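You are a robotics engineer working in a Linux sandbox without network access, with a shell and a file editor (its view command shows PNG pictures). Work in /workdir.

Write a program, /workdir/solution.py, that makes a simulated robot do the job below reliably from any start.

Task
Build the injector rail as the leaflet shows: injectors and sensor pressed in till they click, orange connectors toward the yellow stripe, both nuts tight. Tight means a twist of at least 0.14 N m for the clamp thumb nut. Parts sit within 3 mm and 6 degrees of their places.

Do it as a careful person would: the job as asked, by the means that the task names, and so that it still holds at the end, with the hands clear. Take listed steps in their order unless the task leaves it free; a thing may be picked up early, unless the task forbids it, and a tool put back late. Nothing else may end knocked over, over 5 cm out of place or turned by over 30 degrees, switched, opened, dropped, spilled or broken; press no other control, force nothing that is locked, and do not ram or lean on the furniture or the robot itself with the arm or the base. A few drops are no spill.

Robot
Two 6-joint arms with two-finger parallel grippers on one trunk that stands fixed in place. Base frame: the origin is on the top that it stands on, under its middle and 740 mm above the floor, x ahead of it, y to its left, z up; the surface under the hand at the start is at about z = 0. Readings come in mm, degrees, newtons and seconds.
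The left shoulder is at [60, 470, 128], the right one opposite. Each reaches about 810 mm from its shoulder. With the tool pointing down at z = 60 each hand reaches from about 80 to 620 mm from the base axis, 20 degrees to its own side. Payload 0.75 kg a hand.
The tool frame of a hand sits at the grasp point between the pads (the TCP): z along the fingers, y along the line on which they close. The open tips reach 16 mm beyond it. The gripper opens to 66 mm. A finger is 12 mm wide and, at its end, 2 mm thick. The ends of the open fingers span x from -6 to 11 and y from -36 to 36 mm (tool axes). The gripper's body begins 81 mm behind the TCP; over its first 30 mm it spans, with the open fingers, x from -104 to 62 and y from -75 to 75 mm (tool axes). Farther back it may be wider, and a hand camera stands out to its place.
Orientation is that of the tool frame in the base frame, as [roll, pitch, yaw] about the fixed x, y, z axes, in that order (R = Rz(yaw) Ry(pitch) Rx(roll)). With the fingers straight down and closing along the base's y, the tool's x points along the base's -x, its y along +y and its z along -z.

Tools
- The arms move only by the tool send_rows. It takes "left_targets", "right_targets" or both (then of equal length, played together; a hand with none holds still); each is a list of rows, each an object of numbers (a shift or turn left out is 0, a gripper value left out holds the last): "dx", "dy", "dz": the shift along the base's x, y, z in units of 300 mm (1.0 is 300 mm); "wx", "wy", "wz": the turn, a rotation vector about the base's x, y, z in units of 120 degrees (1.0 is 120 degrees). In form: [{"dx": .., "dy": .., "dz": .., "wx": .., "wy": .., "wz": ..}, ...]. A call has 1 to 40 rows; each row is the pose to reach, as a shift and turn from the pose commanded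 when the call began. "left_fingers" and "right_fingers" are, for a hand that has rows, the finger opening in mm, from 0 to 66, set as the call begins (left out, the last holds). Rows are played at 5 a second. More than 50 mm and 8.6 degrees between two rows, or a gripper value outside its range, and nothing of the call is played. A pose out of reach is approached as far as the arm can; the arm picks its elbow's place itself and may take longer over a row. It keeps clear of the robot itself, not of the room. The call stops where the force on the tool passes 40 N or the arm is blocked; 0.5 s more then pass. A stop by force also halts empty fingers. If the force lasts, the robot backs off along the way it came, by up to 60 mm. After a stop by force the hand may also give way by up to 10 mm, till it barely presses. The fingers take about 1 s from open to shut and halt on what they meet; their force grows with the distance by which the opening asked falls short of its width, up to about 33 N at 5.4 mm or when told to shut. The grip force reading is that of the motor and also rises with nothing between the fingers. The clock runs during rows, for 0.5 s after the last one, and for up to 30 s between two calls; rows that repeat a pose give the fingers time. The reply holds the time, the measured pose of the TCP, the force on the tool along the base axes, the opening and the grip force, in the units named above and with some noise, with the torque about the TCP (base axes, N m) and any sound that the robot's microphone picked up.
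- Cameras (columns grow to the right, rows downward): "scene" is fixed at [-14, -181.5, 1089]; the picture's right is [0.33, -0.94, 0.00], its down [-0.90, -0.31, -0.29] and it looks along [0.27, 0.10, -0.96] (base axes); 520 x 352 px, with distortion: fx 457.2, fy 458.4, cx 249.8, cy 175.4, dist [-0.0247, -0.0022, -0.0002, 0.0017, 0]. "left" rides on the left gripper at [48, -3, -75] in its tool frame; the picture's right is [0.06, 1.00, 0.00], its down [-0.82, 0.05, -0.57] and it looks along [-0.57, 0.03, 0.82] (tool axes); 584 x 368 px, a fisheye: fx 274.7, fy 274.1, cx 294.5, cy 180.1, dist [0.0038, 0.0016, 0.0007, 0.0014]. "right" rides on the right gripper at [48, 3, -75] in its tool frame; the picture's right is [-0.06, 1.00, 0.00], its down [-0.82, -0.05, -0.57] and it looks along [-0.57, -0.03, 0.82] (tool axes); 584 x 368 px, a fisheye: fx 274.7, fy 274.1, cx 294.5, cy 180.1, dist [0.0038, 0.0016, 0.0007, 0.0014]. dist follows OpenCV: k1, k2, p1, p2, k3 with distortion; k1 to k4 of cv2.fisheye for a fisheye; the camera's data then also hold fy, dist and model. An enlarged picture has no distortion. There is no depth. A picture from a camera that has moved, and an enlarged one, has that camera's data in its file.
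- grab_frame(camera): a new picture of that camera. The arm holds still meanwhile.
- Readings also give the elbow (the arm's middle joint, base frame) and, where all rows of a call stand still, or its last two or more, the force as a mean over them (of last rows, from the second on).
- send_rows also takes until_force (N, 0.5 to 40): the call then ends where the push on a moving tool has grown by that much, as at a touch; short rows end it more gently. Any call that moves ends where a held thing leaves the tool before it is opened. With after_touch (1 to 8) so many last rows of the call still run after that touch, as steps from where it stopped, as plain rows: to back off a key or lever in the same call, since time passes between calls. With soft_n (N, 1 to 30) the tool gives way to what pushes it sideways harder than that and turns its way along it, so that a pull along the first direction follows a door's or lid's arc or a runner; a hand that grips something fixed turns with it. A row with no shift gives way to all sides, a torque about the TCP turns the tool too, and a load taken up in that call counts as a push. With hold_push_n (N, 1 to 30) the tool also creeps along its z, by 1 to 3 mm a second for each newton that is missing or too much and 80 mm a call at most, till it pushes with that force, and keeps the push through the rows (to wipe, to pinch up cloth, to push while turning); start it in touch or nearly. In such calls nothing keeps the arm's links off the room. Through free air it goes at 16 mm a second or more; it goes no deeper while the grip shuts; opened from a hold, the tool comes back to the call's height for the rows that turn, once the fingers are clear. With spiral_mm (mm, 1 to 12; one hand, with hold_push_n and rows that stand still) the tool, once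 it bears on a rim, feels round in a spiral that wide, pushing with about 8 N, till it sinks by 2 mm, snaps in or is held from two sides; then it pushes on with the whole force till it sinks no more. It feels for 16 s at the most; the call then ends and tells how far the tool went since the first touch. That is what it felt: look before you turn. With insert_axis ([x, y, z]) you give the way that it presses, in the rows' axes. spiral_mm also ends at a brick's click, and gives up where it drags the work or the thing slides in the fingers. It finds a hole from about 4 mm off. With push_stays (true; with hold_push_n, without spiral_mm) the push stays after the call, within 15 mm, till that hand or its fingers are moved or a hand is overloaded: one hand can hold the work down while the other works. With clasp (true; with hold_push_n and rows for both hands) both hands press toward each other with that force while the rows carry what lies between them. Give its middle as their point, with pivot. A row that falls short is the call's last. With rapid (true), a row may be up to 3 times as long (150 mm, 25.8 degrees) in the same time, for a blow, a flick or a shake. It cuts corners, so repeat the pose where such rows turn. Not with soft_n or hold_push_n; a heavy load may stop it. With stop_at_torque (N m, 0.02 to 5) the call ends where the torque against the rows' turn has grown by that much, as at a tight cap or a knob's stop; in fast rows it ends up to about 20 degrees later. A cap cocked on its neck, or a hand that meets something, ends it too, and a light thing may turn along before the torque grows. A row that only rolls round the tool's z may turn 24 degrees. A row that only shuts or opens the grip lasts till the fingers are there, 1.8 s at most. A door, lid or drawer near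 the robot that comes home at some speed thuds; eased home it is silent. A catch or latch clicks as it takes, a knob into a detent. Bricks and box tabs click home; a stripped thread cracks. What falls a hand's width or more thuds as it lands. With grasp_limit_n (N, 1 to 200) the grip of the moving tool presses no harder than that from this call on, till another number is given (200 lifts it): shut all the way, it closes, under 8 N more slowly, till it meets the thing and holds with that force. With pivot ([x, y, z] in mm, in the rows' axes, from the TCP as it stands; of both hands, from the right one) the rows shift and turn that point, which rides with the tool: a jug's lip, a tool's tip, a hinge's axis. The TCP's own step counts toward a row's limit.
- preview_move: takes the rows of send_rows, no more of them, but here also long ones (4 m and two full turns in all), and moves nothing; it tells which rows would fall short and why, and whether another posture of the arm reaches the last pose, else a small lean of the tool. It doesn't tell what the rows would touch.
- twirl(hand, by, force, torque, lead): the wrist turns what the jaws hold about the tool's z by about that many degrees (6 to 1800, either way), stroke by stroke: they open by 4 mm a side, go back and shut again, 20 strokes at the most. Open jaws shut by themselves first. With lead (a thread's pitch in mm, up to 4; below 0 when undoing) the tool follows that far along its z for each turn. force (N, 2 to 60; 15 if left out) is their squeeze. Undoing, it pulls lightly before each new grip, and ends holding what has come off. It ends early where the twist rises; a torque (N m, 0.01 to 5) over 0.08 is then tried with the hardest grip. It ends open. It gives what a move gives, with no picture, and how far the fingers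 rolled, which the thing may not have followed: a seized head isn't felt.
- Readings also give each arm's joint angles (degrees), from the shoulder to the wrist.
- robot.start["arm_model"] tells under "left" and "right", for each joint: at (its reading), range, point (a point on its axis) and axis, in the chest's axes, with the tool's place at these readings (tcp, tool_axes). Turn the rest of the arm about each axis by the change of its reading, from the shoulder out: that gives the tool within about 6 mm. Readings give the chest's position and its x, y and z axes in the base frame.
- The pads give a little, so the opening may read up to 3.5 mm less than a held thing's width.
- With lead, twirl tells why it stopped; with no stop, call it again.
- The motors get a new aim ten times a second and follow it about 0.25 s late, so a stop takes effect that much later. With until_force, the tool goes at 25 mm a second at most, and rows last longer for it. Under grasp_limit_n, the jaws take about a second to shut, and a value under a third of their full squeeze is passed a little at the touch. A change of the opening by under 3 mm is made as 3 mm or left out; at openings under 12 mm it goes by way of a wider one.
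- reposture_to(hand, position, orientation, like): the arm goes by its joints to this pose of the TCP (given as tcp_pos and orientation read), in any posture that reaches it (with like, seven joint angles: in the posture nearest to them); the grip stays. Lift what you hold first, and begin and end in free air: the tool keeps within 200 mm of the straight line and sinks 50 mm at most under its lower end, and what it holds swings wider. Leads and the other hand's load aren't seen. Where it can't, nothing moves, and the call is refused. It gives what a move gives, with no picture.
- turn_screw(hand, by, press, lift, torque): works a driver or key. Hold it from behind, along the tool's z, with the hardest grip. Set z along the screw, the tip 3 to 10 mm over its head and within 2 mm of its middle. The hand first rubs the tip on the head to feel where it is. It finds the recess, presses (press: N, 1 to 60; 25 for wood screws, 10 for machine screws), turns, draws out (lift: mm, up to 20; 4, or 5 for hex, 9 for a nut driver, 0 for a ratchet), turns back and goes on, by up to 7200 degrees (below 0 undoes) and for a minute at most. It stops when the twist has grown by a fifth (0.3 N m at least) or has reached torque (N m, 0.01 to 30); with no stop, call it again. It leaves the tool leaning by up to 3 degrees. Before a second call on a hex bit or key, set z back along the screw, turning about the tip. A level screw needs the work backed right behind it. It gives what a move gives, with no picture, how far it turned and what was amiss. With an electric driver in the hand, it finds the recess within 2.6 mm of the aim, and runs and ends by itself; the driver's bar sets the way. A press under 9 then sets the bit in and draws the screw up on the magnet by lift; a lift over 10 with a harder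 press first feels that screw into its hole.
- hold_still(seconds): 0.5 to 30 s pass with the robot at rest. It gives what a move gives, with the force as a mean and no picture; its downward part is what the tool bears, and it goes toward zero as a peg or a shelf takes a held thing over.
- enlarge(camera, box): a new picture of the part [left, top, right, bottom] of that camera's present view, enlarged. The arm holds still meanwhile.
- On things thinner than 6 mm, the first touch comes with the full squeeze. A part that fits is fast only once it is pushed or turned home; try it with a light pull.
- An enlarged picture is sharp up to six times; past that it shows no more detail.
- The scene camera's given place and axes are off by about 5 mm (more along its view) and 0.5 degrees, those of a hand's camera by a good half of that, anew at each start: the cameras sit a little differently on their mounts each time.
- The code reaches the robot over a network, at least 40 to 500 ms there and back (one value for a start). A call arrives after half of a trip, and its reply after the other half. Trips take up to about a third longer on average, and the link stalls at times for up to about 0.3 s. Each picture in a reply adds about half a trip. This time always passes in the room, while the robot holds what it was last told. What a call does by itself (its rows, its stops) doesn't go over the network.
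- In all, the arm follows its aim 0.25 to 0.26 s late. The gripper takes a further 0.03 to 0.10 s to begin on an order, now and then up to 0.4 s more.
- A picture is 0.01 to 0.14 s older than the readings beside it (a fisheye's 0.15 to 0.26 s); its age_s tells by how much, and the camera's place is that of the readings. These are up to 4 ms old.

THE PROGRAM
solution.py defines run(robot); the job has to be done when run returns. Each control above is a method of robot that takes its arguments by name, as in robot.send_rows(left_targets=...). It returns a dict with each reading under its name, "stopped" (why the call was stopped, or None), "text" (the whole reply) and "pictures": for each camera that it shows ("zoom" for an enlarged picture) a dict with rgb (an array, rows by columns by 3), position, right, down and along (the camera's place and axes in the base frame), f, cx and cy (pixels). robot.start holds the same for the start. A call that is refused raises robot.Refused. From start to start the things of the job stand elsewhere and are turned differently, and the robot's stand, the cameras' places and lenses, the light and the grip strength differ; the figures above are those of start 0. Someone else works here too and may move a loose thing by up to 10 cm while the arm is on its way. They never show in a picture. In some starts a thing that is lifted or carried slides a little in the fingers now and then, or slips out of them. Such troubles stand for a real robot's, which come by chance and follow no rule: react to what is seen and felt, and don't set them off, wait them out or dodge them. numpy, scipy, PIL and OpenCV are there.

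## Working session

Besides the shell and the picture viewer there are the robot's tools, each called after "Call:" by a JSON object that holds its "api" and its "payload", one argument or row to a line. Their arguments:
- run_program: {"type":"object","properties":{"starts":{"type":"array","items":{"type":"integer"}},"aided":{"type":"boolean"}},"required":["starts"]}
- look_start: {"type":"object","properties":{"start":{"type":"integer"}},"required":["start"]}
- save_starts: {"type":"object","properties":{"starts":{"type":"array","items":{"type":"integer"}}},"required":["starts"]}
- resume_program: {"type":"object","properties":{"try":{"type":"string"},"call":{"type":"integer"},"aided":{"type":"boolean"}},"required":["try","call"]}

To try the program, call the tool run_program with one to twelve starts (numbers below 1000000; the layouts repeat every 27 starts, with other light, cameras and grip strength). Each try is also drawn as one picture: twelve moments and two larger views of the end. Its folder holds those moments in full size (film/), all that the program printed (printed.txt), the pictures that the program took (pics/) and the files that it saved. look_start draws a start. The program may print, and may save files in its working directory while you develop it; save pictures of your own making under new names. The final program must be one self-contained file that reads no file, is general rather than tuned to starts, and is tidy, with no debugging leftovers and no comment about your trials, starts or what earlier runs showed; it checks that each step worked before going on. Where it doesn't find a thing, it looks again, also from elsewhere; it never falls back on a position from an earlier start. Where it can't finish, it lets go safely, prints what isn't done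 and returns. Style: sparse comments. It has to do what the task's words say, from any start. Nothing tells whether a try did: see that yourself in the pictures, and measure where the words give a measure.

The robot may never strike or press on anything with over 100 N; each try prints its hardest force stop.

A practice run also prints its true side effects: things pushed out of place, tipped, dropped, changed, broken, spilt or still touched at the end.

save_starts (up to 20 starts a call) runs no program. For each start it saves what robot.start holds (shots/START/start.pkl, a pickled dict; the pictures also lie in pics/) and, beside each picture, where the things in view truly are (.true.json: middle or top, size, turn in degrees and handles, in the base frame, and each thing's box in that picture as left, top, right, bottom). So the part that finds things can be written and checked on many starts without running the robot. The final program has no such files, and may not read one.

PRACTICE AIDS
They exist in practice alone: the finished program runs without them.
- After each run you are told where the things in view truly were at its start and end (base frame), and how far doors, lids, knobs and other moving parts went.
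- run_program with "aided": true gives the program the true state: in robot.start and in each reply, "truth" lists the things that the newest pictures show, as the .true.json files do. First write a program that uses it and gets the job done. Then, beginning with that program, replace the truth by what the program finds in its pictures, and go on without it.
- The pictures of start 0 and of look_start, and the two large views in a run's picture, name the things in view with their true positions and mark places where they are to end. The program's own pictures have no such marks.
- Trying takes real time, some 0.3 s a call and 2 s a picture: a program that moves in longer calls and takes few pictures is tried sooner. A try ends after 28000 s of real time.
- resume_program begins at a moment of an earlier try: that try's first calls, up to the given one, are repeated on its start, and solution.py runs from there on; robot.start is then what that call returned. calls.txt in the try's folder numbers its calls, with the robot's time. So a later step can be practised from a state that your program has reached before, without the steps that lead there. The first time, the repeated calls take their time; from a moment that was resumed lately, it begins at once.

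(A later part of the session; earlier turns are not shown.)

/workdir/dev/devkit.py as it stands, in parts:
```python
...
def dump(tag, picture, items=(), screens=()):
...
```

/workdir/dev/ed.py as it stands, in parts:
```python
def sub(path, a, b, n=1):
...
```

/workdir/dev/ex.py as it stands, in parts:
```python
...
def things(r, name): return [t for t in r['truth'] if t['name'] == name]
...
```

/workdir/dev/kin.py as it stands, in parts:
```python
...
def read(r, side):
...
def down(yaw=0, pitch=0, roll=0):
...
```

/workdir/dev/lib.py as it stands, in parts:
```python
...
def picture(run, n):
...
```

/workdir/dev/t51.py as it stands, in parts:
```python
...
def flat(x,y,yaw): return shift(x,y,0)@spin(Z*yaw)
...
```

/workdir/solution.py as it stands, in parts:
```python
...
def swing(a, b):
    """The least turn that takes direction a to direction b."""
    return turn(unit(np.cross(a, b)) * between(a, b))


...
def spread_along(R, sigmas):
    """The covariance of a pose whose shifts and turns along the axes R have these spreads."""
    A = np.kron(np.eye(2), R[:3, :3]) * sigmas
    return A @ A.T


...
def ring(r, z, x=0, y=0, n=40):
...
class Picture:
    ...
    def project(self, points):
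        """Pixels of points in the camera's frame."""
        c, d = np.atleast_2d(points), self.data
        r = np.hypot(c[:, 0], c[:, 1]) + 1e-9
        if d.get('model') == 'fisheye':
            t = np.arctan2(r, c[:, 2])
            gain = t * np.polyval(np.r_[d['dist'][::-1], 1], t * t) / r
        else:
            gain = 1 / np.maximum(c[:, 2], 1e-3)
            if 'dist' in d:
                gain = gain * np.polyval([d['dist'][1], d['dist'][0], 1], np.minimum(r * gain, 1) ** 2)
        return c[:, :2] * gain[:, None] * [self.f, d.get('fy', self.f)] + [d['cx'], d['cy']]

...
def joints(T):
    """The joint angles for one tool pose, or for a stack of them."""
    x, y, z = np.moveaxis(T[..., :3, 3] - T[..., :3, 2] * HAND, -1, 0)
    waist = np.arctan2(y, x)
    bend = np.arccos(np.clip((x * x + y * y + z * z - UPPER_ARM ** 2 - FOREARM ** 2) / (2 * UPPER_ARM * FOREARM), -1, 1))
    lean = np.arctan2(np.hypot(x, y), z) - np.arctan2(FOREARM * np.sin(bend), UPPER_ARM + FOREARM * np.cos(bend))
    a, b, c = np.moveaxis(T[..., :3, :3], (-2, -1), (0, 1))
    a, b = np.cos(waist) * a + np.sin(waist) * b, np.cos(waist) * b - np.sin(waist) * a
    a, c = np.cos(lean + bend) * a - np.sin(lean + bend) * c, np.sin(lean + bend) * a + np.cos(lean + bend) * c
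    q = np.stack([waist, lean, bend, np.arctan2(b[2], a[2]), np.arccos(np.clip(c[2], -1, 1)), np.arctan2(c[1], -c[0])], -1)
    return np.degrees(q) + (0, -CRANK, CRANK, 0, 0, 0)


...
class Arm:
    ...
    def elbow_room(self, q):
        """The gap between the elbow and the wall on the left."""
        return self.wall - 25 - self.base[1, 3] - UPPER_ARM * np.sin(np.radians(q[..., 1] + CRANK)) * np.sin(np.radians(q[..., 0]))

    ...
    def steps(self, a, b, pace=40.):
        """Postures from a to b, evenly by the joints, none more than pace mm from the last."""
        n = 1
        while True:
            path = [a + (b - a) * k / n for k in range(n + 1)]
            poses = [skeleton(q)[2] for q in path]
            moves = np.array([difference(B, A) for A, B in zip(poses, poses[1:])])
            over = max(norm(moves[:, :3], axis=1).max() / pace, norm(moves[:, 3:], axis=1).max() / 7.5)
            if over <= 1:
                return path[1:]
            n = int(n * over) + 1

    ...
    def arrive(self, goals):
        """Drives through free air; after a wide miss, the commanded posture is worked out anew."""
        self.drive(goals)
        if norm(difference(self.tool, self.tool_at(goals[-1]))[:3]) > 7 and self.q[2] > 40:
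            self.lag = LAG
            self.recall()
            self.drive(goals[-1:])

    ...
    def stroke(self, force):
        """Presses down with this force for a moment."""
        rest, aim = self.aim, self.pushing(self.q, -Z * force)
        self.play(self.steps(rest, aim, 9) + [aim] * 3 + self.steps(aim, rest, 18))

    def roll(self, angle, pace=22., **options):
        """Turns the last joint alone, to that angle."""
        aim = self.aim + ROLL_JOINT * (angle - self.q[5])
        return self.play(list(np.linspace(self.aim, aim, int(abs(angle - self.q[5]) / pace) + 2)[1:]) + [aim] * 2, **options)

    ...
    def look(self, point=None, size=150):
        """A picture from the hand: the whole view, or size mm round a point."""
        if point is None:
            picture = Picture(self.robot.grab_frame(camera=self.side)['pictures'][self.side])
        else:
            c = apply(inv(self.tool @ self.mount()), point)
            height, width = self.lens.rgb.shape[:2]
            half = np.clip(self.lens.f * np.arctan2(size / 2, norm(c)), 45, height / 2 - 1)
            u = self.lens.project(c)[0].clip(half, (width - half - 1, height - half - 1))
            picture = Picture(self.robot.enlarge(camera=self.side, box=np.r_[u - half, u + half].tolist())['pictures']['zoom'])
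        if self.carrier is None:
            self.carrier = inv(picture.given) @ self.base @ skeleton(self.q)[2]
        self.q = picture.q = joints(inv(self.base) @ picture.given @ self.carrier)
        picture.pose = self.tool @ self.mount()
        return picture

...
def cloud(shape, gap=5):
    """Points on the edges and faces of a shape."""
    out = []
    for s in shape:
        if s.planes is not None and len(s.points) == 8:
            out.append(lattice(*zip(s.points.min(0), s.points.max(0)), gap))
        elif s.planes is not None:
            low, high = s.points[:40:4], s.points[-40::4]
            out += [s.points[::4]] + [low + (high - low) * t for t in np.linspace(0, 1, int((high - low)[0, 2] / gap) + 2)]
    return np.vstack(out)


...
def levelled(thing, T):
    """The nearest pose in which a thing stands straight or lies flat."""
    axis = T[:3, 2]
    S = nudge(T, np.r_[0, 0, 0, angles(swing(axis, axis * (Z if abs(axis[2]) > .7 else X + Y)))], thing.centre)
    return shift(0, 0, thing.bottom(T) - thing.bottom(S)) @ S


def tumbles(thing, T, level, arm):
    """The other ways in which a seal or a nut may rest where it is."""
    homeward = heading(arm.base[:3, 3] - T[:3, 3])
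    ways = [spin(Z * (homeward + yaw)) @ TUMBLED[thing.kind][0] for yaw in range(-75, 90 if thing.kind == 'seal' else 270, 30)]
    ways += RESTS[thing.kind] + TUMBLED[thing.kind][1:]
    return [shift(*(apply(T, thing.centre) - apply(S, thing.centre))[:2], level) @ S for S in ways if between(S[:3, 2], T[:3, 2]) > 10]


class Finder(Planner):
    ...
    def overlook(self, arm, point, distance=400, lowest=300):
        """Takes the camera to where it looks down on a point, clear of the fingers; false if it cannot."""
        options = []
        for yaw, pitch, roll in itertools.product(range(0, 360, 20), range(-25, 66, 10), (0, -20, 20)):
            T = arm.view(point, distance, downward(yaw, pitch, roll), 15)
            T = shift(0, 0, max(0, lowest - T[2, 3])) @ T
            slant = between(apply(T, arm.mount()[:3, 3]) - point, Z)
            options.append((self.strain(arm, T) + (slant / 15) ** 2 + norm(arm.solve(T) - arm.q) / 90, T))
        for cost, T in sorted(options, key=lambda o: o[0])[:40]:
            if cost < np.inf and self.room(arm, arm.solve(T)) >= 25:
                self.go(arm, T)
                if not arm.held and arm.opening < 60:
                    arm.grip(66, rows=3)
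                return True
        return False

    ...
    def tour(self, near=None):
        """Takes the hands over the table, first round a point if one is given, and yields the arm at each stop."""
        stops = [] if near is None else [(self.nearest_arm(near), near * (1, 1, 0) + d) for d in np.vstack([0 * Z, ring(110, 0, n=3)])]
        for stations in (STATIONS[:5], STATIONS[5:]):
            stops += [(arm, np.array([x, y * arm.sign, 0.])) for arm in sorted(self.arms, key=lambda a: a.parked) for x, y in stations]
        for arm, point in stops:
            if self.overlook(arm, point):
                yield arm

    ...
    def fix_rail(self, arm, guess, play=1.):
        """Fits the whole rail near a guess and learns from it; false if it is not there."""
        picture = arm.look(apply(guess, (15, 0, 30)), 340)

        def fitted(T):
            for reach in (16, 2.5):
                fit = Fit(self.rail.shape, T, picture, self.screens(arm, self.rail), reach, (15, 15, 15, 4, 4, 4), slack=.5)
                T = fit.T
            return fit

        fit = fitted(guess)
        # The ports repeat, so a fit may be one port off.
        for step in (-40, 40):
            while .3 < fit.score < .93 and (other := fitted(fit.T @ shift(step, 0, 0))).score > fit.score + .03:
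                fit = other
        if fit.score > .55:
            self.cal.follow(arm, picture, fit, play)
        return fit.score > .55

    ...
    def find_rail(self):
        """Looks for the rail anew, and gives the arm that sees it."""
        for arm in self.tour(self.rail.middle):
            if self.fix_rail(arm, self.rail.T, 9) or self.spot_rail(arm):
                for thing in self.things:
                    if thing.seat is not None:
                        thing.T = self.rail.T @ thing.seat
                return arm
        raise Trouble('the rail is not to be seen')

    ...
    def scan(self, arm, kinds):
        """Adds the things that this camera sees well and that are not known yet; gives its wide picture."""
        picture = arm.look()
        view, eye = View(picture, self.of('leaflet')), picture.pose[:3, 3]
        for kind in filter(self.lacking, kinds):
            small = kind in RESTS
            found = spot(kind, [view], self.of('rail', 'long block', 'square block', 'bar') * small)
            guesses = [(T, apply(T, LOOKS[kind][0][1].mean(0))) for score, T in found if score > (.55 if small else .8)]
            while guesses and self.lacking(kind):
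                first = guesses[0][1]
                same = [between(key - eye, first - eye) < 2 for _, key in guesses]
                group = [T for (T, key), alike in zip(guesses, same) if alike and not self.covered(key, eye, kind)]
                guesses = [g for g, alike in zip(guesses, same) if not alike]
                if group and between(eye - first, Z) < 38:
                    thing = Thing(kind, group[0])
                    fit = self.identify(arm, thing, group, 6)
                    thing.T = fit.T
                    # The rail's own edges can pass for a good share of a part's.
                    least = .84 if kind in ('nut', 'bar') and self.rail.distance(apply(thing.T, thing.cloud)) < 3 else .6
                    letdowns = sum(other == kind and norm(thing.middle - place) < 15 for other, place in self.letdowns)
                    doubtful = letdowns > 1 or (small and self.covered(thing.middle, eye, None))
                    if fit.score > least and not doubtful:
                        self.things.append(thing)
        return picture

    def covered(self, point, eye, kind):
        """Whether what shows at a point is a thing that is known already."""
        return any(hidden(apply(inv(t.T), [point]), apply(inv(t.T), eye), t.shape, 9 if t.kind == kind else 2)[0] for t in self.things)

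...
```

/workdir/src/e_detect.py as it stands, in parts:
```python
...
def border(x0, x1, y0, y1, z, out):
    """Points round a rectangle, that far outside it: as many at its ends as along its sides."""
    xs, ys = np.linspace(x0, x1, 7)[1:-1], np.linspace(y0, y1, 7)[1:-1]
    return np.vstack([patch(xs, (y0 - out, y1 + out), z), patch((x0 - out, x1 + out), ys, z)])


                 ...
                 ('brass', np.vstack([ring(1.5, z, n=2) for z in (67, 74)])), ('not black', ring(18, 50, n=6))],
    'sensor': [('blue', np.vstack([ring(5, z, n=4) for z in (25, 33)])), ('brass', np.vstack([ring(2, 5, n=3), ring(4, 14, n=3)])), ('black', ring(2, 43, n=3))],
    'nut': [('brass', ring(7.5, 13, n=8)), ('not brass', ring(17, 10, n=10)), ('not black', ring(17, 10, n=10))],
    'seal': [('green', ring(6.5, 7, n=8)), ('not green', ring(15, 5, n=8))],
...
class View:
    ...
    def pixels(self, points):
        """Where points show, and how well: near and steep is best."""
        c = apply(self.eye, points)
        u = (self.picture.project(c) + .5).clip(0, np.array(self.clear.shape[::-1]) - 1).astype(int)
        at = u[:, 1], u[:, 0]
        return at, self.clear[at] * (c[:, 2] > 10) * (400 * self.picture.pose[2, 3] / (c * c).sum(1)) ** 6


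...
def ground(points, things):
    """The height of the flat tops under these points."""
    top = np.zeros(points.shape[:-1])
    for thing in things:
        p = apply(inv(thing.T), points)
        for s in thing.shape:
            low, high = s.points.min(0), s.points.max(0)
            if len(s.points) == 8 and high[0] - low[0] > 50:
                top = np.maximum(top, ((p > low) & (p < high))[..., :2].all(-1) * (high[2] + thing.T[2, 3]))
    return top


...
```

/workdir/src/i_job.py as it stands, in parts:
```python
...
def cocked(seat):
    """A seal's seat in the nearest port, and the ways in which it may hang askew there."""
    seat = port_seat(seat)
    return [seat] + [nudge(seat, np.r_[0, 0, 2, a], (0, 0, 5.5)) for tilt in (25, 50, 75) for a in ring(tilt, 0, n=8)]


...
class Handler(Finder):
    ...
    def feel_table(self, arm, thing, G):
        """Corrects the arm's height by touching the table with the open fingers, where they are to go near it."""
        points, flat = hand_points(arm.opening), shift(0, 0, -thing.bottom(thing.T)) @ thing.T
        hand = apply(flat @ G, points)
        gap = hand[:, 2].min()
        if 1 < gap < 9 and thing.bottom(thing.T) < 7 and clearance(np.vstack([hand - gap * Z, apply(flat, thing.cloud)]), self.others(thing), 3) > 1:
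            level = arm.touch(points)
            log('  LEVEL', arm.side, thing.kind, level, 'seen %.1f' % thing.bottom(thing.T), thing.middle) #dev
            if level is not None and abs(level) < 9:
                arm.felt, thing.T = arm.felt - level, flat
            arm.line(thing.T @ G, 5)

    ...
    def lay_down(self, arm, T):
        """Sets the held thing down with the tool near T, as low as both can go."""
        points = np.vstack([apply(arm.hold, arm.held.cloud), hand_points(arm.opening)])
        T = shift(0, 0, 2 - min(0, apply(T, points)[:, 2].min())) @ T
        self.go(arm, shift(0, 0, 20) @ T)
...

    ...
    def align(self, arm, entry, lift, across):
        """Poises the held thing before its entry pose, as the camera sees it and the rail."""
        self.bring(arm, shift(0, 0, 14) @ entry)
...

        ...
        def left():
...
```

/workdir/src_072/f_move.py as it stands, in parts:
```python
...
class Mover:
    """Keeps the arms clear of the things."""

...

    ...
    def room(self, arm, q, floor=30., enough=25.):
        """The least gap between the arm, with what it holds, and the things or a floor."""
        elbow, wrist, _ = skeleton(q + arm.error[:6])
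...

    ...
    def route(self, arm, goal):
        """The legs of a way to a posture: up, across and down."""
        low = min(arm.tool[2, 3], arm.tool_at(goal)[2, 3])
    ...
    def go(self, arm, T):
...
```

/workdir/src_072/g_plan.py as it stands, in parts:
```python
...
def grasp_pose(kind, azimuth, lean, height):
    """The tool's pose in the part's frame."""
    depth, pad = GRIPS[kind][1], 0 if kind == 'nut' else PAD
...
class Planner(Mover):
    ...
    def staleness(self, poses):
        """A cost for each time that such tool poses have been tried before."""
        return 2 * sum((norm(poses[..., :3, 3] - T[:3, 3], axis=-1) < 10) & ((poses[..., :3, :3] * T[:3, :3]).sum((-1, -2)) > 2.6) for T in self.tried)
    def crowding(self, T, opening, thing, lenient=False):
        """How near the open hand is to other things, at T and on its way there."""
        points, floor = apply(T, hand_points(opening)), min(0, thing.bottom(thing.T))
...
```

```bash
cd /workdir; sed -n 1530,1945p solution.py
```

```text
    def glimpse_seal(self, arm, rail, entry):
        """Makes sure, as far as it shows past the hand, that the seal is still in the port."""
        rim = apply(rail @ port_seat(entry), ring(7.2, 11))
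        picture = arm.look(rim.mean(0), 60)
        u = picture.project(apply(inv(picture.pose), rim)).astype(int)
        seen = ((u >= 0) & (u < picture.rgb.shape[1::-1])).all(1)
        for solids, S in self.screens(arm, self.rail) + [([s for s in self.rail.shape if s.points[:, 2].max() > 45], rail)]:
            seen &= ~hidden(apply(inv(S), rim), apply(inv(S), picture.pose[:3, 3]), solids, 1)
        if seen.sum() > 5 and (picture.feature('green')[u[seen, 1], u[seen, 0]] > .2).mean() < .2:
            raise Trouble('the seal has left its port')

    def lower(self, arm, rail, goal):
        """Dips the held thing to a height on the rail, or till it bears on something; gives what is left to go."""
        def left():
            return (inv(rail) @ arm.tool @ arm.hold)[2, 3] - goal

        arm.dip(left(), arm.hold[:3, 3])
        for more in (0, 1, 2):
            if left() < 1 or (more and arm.force[2] > 3):
                break
            arm.dip(left() + 1 + more, arm.hold[:3, 3], relax=False)
        return left()

    def measure(self, arm, thing, guesses, rail, spread, reach=3., least=.45):
        """The pose of a thing that stands on the rail."""
        picture = arm.look(apply(guesses[0], thing.centre), 2 * thing.radius + 30)
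        screens = [(fingers(arm.opening), arm.tool), (self.rail.shape, rail)]
        fit = max((Fit(thing.shape, T, picture, screens, reach, spread, slack=.35) for T in guesses), key=lambda f: f.score)
        if fit.score < least:
            raise Missing('the %s is not where it was put' % thing.kind)
        return fit.T

    def examine(self, arm, thing, guesses, spread, reach=3., first=False):
        """Measures a thing from guesses in the rail's frame; gives its pose there, and the rail's. One missed at first sight is lost."""
        rail = self.sight_rail(arm, guesses[0][:3, 3], learn=first).T
        try:
            return inv(rail) @ self.measure(arm, thing, rail @ np.array(guesses), rail, spread, reach), rail
        except Missing:
            if first:
                self.lose(thing)
            raise

    def put(self, thing, seat):
        thing.seat, thing.T = seat, self.rail.T @ seat

    def standing(self, kind):
        """The thing of a kind that has been stood on the rail but is not fast yet, if there is one."""
        return next((thing for thing in self.of(kind) if thing.seat is not None), None)

    def review(self, arm):
        """Looks whether a lost part has ended up in one of its places."""
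        for kind, x in [(kind, x) for kind in self.last_seen for x in self.vacant(kind)]:
            if kind in self.last_seen:
                thing, rail = Thing(kind, np.eye(4)), self.rail.T
                seat = shift(x, 0, LOOSE[kind])
                seats = np.array({'seal': cocked, 'injector': partial(turned, step=30)}.get(kind, lambda seat: [seat])(seat))
                tilt, yaw = 10 if kind == 'seal' else 2, 9 if kind == 'injector' else .1
                with suppress(Missing):
                    found = inv(rail) @ self.measure(arm, thing, rail @ seats, rail, (1, 1, 1, tilt, tilt, yaw), 2, .65)
                    self.put(thing, seat @ spin(Z * heading(found[:3, 0]) * (kind == 'injector')))
                    self.things.append(thing)
                    del self.last_seen[kind]

    def check_seals(self, arm):
        """Looks at the seals that no injector covers yet; one that is in doubt has to be seen to again."""
        for x in self.vacant('injector'):
            if clearance(apply(self.rail.T, [(x, 0, 40)]), self.of('injector')) > 10:
                thing = Thing('seal', np.eye(4))
                self.put(thing, self.fitted.pop(('seal', x)))
                self.things.append(thing)
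                self.reshape()
                with suppress(Missing):
                    self.measure(arm, thing, [thing.T], self.rail.T, (1, 1, .5, 1, 1, .1), 2, .72)
                    self.mount(thing, thing.seat)

    def mount(self, thing, seat):
        self.things.remove(thing)
        self.fitted[thing.kind, round(seat[0, 3])] = seat
        self.reshape()

    def reshape(self):
        """Makes the fitted parts a part of the rail's shape, less the holes that they cover."""
        shape = SHAPES['rail']
        for (kind, x), seat in self.fitted.items():
            shape = [s for s in shape if s.planes is not None or abs(s.points[:, 0].mean() - x) > 1]
            shape += [Solid(apply(seat, s.points), s.colour) for s in SHAPES[kind]]
        self.rail.shape = shape

    def sweep(self, arm, q, opening, thing):
        """The angles between which the last joint can turn, from posture q, without the hand meeting anything."""
        def free(angle):
            points = apply(arm.tool_at(q + ROLL_JOINT * (angle - q[5])), hand_points(opening))
            return clearance(points[points[:, 2] > 110], self.others(thing), 10) > 8

        low, high = q[5], q[5]
        while low > LOWEST[5] + 5 and free(max(low - 10, LOWEST[5] + 5)):
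            low = max(low - 10, LOWEST[5] + 5)
        while high < HIGHEST[5] - 5 and free(min(high + 10, HIGHEST[5] - 5)):
            high = min(high + 10, HIGHEST[5] - 5)
        return low, high

    def overhand(self, thing, poses, height, opening, aversion=lambda G: 0):
        """Takes a hand over a thing, coaxial, so that it can turn it through these poses; gives the arm and the grasp."""
        best = np.inf, None, None
        for arm, azimuth in itertools.product(self.arms, range(0, 360, 10)):
            G = pose(downward(azimuth), Z * (height + 16))
            tools = np.array(poses) @ G
            cost = self.strain(arm, tools, True).max() + arm.parked + aversion(G)
            if cost < best[0]:
                cost += max(self.crowding(T, opening, thing) for T in tools)
            if cost < best[0] and len(poses) > 1:
                low, high = self.sweep(arm, arm.solve(tools[0]), opening, thing)
                cost += 0 if low <= arm.solve(tools[1])[5] <= high else 20
            if cost < best[0]:
                best = cost, arm, G
        _, arm, G = best
        if not arm:
            raise Trouble('cannot reach over the ' + thing.kind)
        arm.grip(opening)
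        self.go(arm, shift(0, 0, 28) @ poses[0] @ G)
        return arm, G

    def lodged(self, arm):
        """Whether the held thing has already entered one of its places."""
        x, y, z = (inv(self.rail.T) @ arm.tool @ arm.hold)[:3, 3]
        return z < ENTRY[arm.held.kind] - 3 and any(np.hypot(x - place, y) < 3.5 for place in self.vacant(arm.held.kind))

    def recover(self):
        """Frees the hands after a mishap; what they still hold stays in its place or goes back to where it was taken."""
        for arm in self.arms:
            thing, place = arm.held, arm.tool[:3, 3]
            if thing:
                with suppress(Trouble):
                    arm.grip(*GRIPS[thing.kind][3:], 6)
                    if arm.gripping:
                        self.let_go(arm) if self.lodged(arm) else self.lay_down(arm, arm.taken_at)
                        place = thing.middle
                self.lose(thing, place)
                arm.held = None
            if not arm.parked:
                arm.grip(min(66, max(arm.opening + 8, 24)), rows=3)
                arm.arrive(self.raised(arm, arm.q, 130))


# ---------------------------------------------------------------- the job


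class Job(Handler):
    def put_seal(self):
        thing = next((thing for thing in self.of('seal') if thing.seat is not None and sits(thing.seat)), None)
        if thing:
            arm, _ = self.overhand(thing, [thing.T], 13, 26)
        else:
            arm, thing, seat = self.fetch('seal')
            rail = self.align(arm, shift(0, 0, -1) @ seat, 3.5, .45)
            self.lower(arm, rail, SEAT['seal'])
            self.let_go(arm)
            self.put(thing, shift(0, 0, SEAT['seal'] - RAIL_TOP) @ seat)
        seat = port_seat(thing.seat)
        for again in (False, True):
            found, _ = self.examine(arm, thing, cocked(seat), (1.5, 1.5, 1.2, 10, 10, .1), 2.5, first=True)
            self.put(thing, found)
            if again or not 6 < between(found[:3, 2], Z) < 38:
                break
            arm = self.pat(thing, seat)
        if not sits(found):
            raise Trouble('the seal does not sit in its port')
        self.mount(thing, seat)

    def pat(self, thing, seat):
        """Presses a seal that hangs askew down flat, with a fingertip on its high side; gives the arm."""
        lean = thing.seat[:3, 2] * (1, 1, 0)
        arm, G = self.overhand(thing, [self.rail.T @ seat], 9.5, 13, lambda G: 6 * abs(G[:3, 0] @ unit(lean)))
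        T = self.sight_rail(arm, seat[:3, 3], learn=True).T @ shift(*4 * lean) @ seat @ G @ shift(-PAD, 0, 0)
        arm.settle(arm.tool_at(arm.dipped(arm.solve(T), -10)))
        arm.dip(arm.tool[2, 3] - T[2, 3])
        arm.push(7)
        arm.line(shift(0, 0, 25) @ T)
        arm.grip(26, rows=3)
        return arm

    def stand(self, kind):
        """Puts an injector or the sensor loosely into its port."""
        mouth = ENTRY[kind]
        arm, thing, seat = self.fetch(kind)
        for across, along in PECKS:
            side = (seat @ inv(arm.hold))[:3, 1]
            rail = self.align(arm, shift(*(across * np.cross(side, Z) + along * side - Z)) @ seat, 4, .5)
            left = self.lower(arm, rail, mouth - 6)
            if left < 2:
                break
            arm.line(shift(0, 0, 8) @ arm.tool)
        else:
            raise Trouble('the %s does not enter its port' % kind)
        T = rail @ shift(0, 0, LOOSE[kind] + 2.5 - mouth) @ seat @ inv(arm.hold)
        arm.line(T, 3, learn=0)
        if norm(difference(T, arm.tool, arm.hold[:3, 3])[:2]) > 4.5:
            raise Trouble('the %s went beside its port' % kind)
        self.let_go(arm, -25 * arm.tool[:3, 2])
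        self.put(thing, shift(0, 0, LOOSE[kind] - mouth) @ seat)
        return thing

    def press_in(self, kind):
        """Stands an injector or the sensor in its port, turns the connector to the stripe, and presses till it clicks."""
        thing, keyed = self.standing(kind) or self.stand(kind), kind == 'injector'
        height, width = (65, 22) if keyed else (40, 24)
        spread = (1.2, 1.2, 2, 2, 2, 8 if keyed else .1)
        x = thing.seat[0, 3]
        seat = shift(x, 0, SEAT[kind]) @ spin(Z * 180)
        arm, G = self.overhand(thing, [thing.T] + [self.rail.T @ seat] * keyed, height, width, lambda G: 2.5 * keyed * (1 - G[1, 0]))
        guesses = [shift(0, 0, up) @ thing.seat @ spin(Z * a) for up in (0, 8) for a in (0, -30, 30)[:1 + 2 * keyed]]
        stood, rail = self.examine(arm, thing, guesses, spread, 4, first=not thing.clicked)
        top = apply(stood, Z * height)
        T = rail @ shift(*top - Z * height) @ spin(Z * heading(stood[:3, 0])) @ G
        arm.heard = ''
        arm.line(T, 5)
        arm.settle(T, across=.5)
        arm.grip(0, 200, 5)
        if not arm.gripping:
            raise Trouble('missed the ' + kind)
        upright_there = rail @ shift(x, 0, stood[2, 3]) @ spin(Z * heading(stood[:3, 0])) @ G
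        if norm(top[:2] - (x, 0)) > 1.5 or stood[2, 3] > seat[2, 3] + 5:
            arm.settle(upright_there, across=.6, tries=4)
            arm.push(5)
        if keyed:
            arm.roll(arm.q[5] + arm.solve(rail @ seat @ G)[5] - arm.solve(T)[5], 12)
            self.put(thing, shift(0, 0, 2) @ seat)
            for _ in range(4):
                stood, _ = self.examine(arm, thing, [thing.seat @ spin(Z * a) for a in (0, -20, 20)], spread)
                askew = wrap(heading(stood[:3, 0]) - 180)
                if abs(askew) < 1.5:
                    break
                arm.roll(arm.q[5] + askew)
        T = arm.tool
        with suppress(Stopped):
            for force in (32, 38, 44, 50):
                if not thing.clicked and 'snap' not in arm.heard:
                    arm.stroke(force)
        thing.clicked |= 'snap' in arm.heard
        arm.push(0)
        arm.grip(width, rows=3)
        arm.line(shift(0, 0, 28) @ T)
        stood, _ = self.examine(arm, thing, [seat, shift(0, 0, 8) @ seat], spread, 4)
        if not thing.clicked:
            raise Trouble('the %s did not click' % kind)
        if keyed and abs(wrap(heading(stood[:3, 0]) - 180)) > 4:
            raise Trouble('the connector does not face the stripe')
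        self.mount(thing, seat)

    def set_bar(self):
        arm, thing, seat = self.fetch('bar', 180)
        for across, along in PECKS:
            # The bar hides the rail below it, so the rail is sighted from either side.
            self.bring(arm, shift(0, 32, 14) @ seat)
            fit = self.sight_rail(arm, seat[:3, 3], size=400)
            arm.line(self.rail.T @ shift(0, -32, 14) @ seat @ inv(arm.hold))
            rail = self.sight_rail(arm, seat[:3, 3], guess=fit.T, spread=fit.spread, size=400, slides=[0]).T
            T = self.poise(arm, rail, shift(along, across, 0) @ seat, 3)
            arm.line(shift(0, 0, 6) @ T)
            self.check_hold(arm)
            T = self.poise(arm, rail, shift(along, across, 0) @ seat, 3)
            arm.settle(T, arm.hold[:3, 3], .4, 1, .3)
            if self.lower(arm, rail, STUD_TOP - 6) < 2:
                break
            arm.line(shift(0, 0, 14) @ arm.tool)
        else:
            raise Trouble('the bar does not go over the studs')
        arm.line(shift(0, 0, SHOULDER + 2 - (inv(rail) @ arm.tool @ arm.hold)[2, 3]) @ arm.tool, 3, learn=0)
        self.let_go(arm, 40 * Z)
        self.put(thing, shift(0, 0, SHOULDER - STUD_TOP) @ seat)
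        return arm, thing, rail

    def put_bar(self):
        thing = self.standing('bar')
        if thing:
            arm, _ = self.overhand(thing, [thing.T], 25, 33)
            rail = self.sight_rail(arm, thing.seat[:3, 3], size=400).T
        else:
            arm, thing, rail = self.set_bar()
        seat, T = thing.seat, rail @ thing.seat
        picture = arm.look(apply(T, thing.centre), 400)
        fit = Fit(thing.shape, T, picture, [(fingers(arm.opening), arm.tool)], 4, spread_along(rail, (1, 1, 5, .5, 3, .5)), thing.centre)
        thing.T, thing.seat = fit.T, None
        if fit.score < .5:
            self.lose(thing)
        if fit.score < .5 or abs(difference(fit.T, T, thing.centre)[2]) > 3.5:
            raise Trouble('the bar does not lie on the shoulders of the studs')
        self.mount(thing, seat)

    def start_nut(self):
        """Sets a nut on its stud and turns it, till a light pull shows that the thread has caught."""
        arm, thing, seat = self.fetch('nut')
        arm.grip(0, 200, 3)
        q = arm.solve(self.rail.T @ seat @ inv(arm.hold))
        low, high = self.sweep(arm, q, arm.opening, thing)
        seat = seat @ spin(Z * (q[5] - np.clip(high - 200, low, q[5])))
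        for across, along in PECKS:
            rail = self.align(arm, shift(across, along, 0) @ seat, 3, .4)
            tip = arm.hold[:3, 3]
            arm.dip((inv(rail) @ arm.tool @ arm.hold)[2, 3] - STUD_TOP + 4, tip)
            arm.push(6, tip)
            arm.roll(min(high, arm.q[5] + 200), 8, stop_at_torque=.15)
            before = arm.tool[2, 3]
            arm.dip(-4.5, tip)
            if arm.tool[2, 3] < before + 2.2:
                self.let_go(arm)
                self.put(thing, shift(seat[0, 3], 0, LOOSE['nut']))
                return thing
            arm.line(shift(0, 0, 10) @ arm.tool)
        raise Trouble('the nut does not catch on the stud')

    def screw_on(self):
        """Runs a nut down in strokes of the wrist, each centred on it anew, and tightens it."""
        thing = self.standing('nut') or self.start_nut()
        arm, G = self.overhand(thing, [thing.T], 3.5, 31)
        _, rail = self.examine(arm, thing, [thing.seat], (2, 2, .5, .3, .3, .1), 4, first=True)
        low, high = self.sweep(arm, arm.solve(thing.T @ G), 31, thing)
        place = apply(rail, thing.seat[:3, 3])

        def seen():
            return self.measure(arm, thing, [pose(None, place)], shift(*place - apply(rail, thing.seat[:3, 3])) @ rail, (2, 2, .01, .3, .3, .1), 5)[:3, 3]

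        def centre(point):
            T = pose(downward(heading(arm.tool[:3, 0]) + 180), point + G[:3, 3])
            for _ in range(3):
                if arm.settle(T, across=.35, along=1, tilt=.7) or norm(difference(T, arm.tool)[:3]) < 2.5:
                    break

        # Seen from two sides, the nut shows how far the camera is off the wrist's axis.
        arm.roll(min(high, low + 180))
        centre(place)
        before, axes = seen(), arm.tool[:2, :2]
        arm.roll(low)
        friction = np.median([arm.roll(arm.q[5] + 3) and arm.torque[2] for _ in range(5)])
        bias = np.linalg.solve(axes - arm.tool[:2, :2] + .05 * np.eye(2), (before - seen())[:2]).clip(-2.5, 2.5)
        turns, twists = 0, []
        while turns < 10 and len(twists) < 5 and not (twists and max(twists) > .25 - .02 * len(twists)):
            place[:2] = seen()[:2] - arm.tool[:2, :2] @ bias
            centre(place)
            start = arm.q[5]
            arm.grip(0, 200, 5)
            if not arm.roll(high, 8, stop_at_torque=.1):
                twists += self.tighten(arm, high, friction)
            turns += (arm.q[5] - start) / 360
            sunk = min((arm.q[5] - start) / 360, thing.seat[2, 3] - SEAT['nut'])
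            self.put(thing, shift(0, 0, -sunk) @ thing.seat)
            place[2] -= sunk
            arm.grip(31, rows=3)
            arm.roll(low)
        arm.line(shift(0, 0, 25) @ arm.tool)
        if max(twists + [0]) < .17:
            raise Trouble('the nut does not come tight')
        self.mount(thing, shift(thing.seat[0, 3], 0, SEAT['nut']))

    def tighten(self, arm, limit, friction):
        """Turns on in small steps till the twist is enough or the fingers slip; gives the twist reached, if it had begun to rise."""
        readings, most = [0], 0
        for _ in range(22):
            if arm.q[5] > limit - 3:
                break
            arm.roll(arm.q[5] + 3)
            readings.append(arm.torque[2] - friction)
            twist = np.mean(readings[-2:])
            most = max(most, twist)
            if twist > .25 or twist < most - .08:
                break
        return [most] * bool(most > .1)

    def undone(self):
        return [kind for kind in PLACES for _ in self.vacant(kind)]

    def advance(self):
        """Looks the rail over and does the first step of the leaflet that is still open."""
        if not self.surveyed:
            self.get_bearings()
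        arm = self.find_rail()
        self.review(arm)
        kind = self.undone()[0]
        if kind == 'injector':
            if kind in self.last_seen:
                return self.search(kind, self.last_seen.pop(kind))
            self.check_seals(arm)
            while self.vacant('seal'):
                self.put_seal()
        {'seal': self.put_seal, 'bar': self.put_bar, 'nut': self.screw_on}.get(kind, partial(self.press_in, kind))()

    def work(self):
        """Goes on till all is fitted, looking again after each mishap; gives up when they keep coming."""
        mishaps = 0
        while self.undone():
            try:
                if self.shaken:
                    self.recover()
                self.advance()
                self.shaken = 0
            except (Trouble, np.linalg.LinAlgError, self.robot.Refused) as trouble:
                self.shaken, mishaps = self.shaken + 1, mishaps + 1
                if self.shaken > 10 or mishaps > 50:
                    raise
                if self.shaken == 6:
                    self.surveyed = False

    def withdraw(self):
        for move in [self.recover] + [partial(self.park, arm) for arm in sorted(self.arms, key=lambda arm: arm.parked)]:
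            with suppress(Trouble, self.robot.Refused):
                move()


def run(robot):
    job = Job(robot)
    try:
        job.work()
    except (Trouble, np.linalg.LinAlgError, robot.Refused) as trouble:
        print('Gave up, as %s. Not fitted: %s.' % (trouble, ', '.join(job.undone())))
    finally:
        job.withdraw()
```

```bash
cd /workdir; cat dev/final.py; cat dev/ed.py; grep -n "as trouble" -A3 src/*.py src/*.txt; tail -3 src/f_move.py | cat -A | tail -3; head -3 src/g_plan.py; grep -n '^\s*"""' solution.py | wc -l; awk 'length>160' solution.py | cut -c1-80
```

```text
import glob, re
text = ''.join(open(f).read() for f in sorted(glob.glob('/workdir/src/[a-z]_*.py')))
text = ''.join(l for l in text.splitlines(True) if not l.rstrip().endswith('#dev'))
text = text.rstrip('\n') + '\n\n\n' + open('/workdir/src/z_run.txt').read()
text = re.sub(r'\n{3,}(?=    )', '\n\n', text)
text = re.sub(r'\n{4,}', '\n\n\n', text)
open('/workdir/solution.py', 'w').write(text)
compile(text, 'solution.py', 'exec'); print(text.count('\n'), 'lines')
def sub(path, a, b, n=1):
    path = '/workdir/src/' + path
    s = open(path).read(); assert s.count(a) == n, (path, a, s.count(a)); open(path, 'w').write(s.replace(a, b))
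def between_marks(path, a, b, new):
    path = '/workdir/src/' + path
    s = open(path).read(); assert s.count(a) == 1, (a, s.count(a)); i = s.index(a); j = s.index(b, i + 1) if b else len(s)
    open(path, 'w').write(s[:i] + new + s[j:])
src/i_job.py:610:            except (Trouble, np.linalg.LinAlgError, self.robot.Refused) as trouble:
src/i_job.py-611-                log('TROUBLE', repr(trouble)) #dev
src/i_job.py-612-                if max(a.reply['time_s'] for a in self.arms) > TIME_CAP: raise RuntimeError('time cap') #dev
src/i_job.py-613-                self.shaken, mishaps = self.shaken + 1, mishaps + 1
--
src/z_run.txt:5:    except (Trouble, np.linalg.LinAlgError, robot.Refused) as trouble:
src/z_run.txt-6-        print('Gave up, as %s. Not fitted: %s.' % (trouble, ', '.join(job.undone())))
src/z_run.txt-7-    finally:
src/z_run.txt-8-        job.withdraw()
    def travel(self, arm, T):$
        arm.felt = 0.$
        arm.arrive([q for leg in self.route(arm, arm.solve(T)) for q in leg + leg[-1:]])$
# ---------------------------------------------------------------- choosing grasps

# For each part: height of the grasp on its axis, how far the fingertips go past it, the opening to come with and to shut to, squeeze.
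102
    'sensor': [('blue', np.vstack([ring(5, z, n=4) for z in (25, 33)])), ('brass
    return [(grasp_pose(kind, up + side + roll, lean * sign, at), abs(roll) / 12
```

```bash
cd /workdir; cp solution.py dev/before_cosmetics.txt; cp -r src src_074; cd dev; cat > e26.py <<'EOF'
import glob, re
from ed import sub
sub('i_job.py', "self.robot.Refused) as trouble:\n                log('TROUBLE', repr(trouble)) #dev", "self.robot.Refused):\n                log('TROUBLE', repr(__import__('sys').exc_info()[1])) #dev")
s = open('/workdir/src/f_move.py').read().rstrip('\n') + '\n\n\n'
open('/workdir/src/f_move.py', 'w').write(s)
drop = [
 'The least turn that takes direction a to direction b.',
 "Pixels of points in the camera's frame.",
 'The gap between the elbow and the wall on the left.',
 'Presses down with this force for a moment.',
 'Turns the last joint alone, to that angle.',
 'Points on the edges and faces of a shape.',
 'The height of the flat tops under these points.',
 'Keeps the arms clear of the things.',
 'A cost for each time that such tool poses have been tried before.',
 'The nearest pose in which a thing stands straight or lies flat.',
 'The other ways in which a seal or a nut may rest where it is.',
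 'Whether what shows at a point is a thing that is known already.',
 'The pose of a thing that stands on the rail.',
 'Whether the held thing has already entered one of its places.',
 'Looks for the rail anew, and gives the arm that sees it.',
 'The joint angles for one tool pose, or for a stack of them.',
 "A seal's seat in the nearest port, and the ways in which it may hang askew there.",
 'Sets the held thing down with the tool near T, as low as both can go.',
 'The legs of a way to a posture: up, across and down.',
 'Postures from a to b, evenly by the joints, none more than pace mm from the last.',
 'A picture from the hand: the whole view, or size mm round a point.',
 "Corrects the arm's height by touching the table with the open fingers, where they are to go near it.",
 'Takes the camera to where it looks down on a point, clear of the fingers; false if it cannot.',
 'Adds the things that this camera sees well and that are not known yet; gives its wide picture.',
 'Poises the held thing before its entry pose, as the camera sees it and the rail.',
 'Puts an injector or the sensor loosely into its port.',
 'Where points show, and how well: near and steep is best.',
 'Points round a rectangle, that far outside it: as many at its ends as along its sides.',
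 'The least gap between the arm, with what it holds, and the things or a floor.',
 'How near the open hand is to other things, at T and on its way there.',
 "The tool's pose in the part's frame.",
 'Takes the hands over the table, first round a point if one is given, and yields the arm at each stop.',
 'Makes sure, as far as it shows past the hand, that the seal is still in the port.',
 "The covariance of a pose whose shifts and turns along the axes R have these spreads.",
 "Drives through free air; after a wide miss, the commanded posture is worked out anew.",
 "Fits the whole rail near a guess and learns from it; false if it is not there.",
]
for d in drop:
    hit = 0
    for f in glob.glob('/workdir/src/*.py'):
        s = open(f).read()
        t, n = re.subn(r'^ +"""' + re.escape(d) + r'"""\n(\n(?=    def ))?', '', s, flags=re.M)
        if n:
            open(f, 'w').write(t); hit += n
    assert hit == 1, d
sub('e_detect.py', "ring(4, 14, n=3)])), ('black', ring(2, 43, n=3))],", "ring(4, 14, n=3)])),\n               ('black', ring(2, 43, n=3))],")
sub('g_plan.py', "    return [(grasp_pose(kind, up + side + roll, lean * sign, at), abs(roll) / 12", "    return [(grasp_pose(kind, up + side + roll, lean * sign, at),\n             abs(roll) / 12")
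EOF
python3 e26.py && python3 final.py && python3 lint.py && python3 - <<'EOF'
import ast
def strip(path):
    t = ast.parse(open(path).read())
    for n in ast.walk(t):
        if isinstance(n, (ast.FunctionDef, ast.ClassDef, ast.Module)) and ast.get_docstring(n) and len(n.body) > 1:
            n.body = n.body[1:]
        if isinstance(n, ast.ExceptHandler): n.name = None
    return ast.dump(t)
print(strip('/workdir/solution.py') == strip('/workdir/dev/before_cosmetics.txt'))
EOF
cd ..; grep -c '"""' solution.py; grep -n "open(\|print(\|truth\|log(" solution.py
```

```text
1912 lines
unused def run
undefined set()
longest 157 7
True
66
175:            r, g, b = np.log(image).transpose(2, 0, 1)
678:        r, g, b = np.log(cv2.GaussianBlur(picture.rgb.astype('f4'), (0, 0), .6) + 8).transpose(2, 0, 1)
1910:        print('Gave up, as %s. Not fitted: %s.' % (trouble, ', '.join(job.undone())))
```

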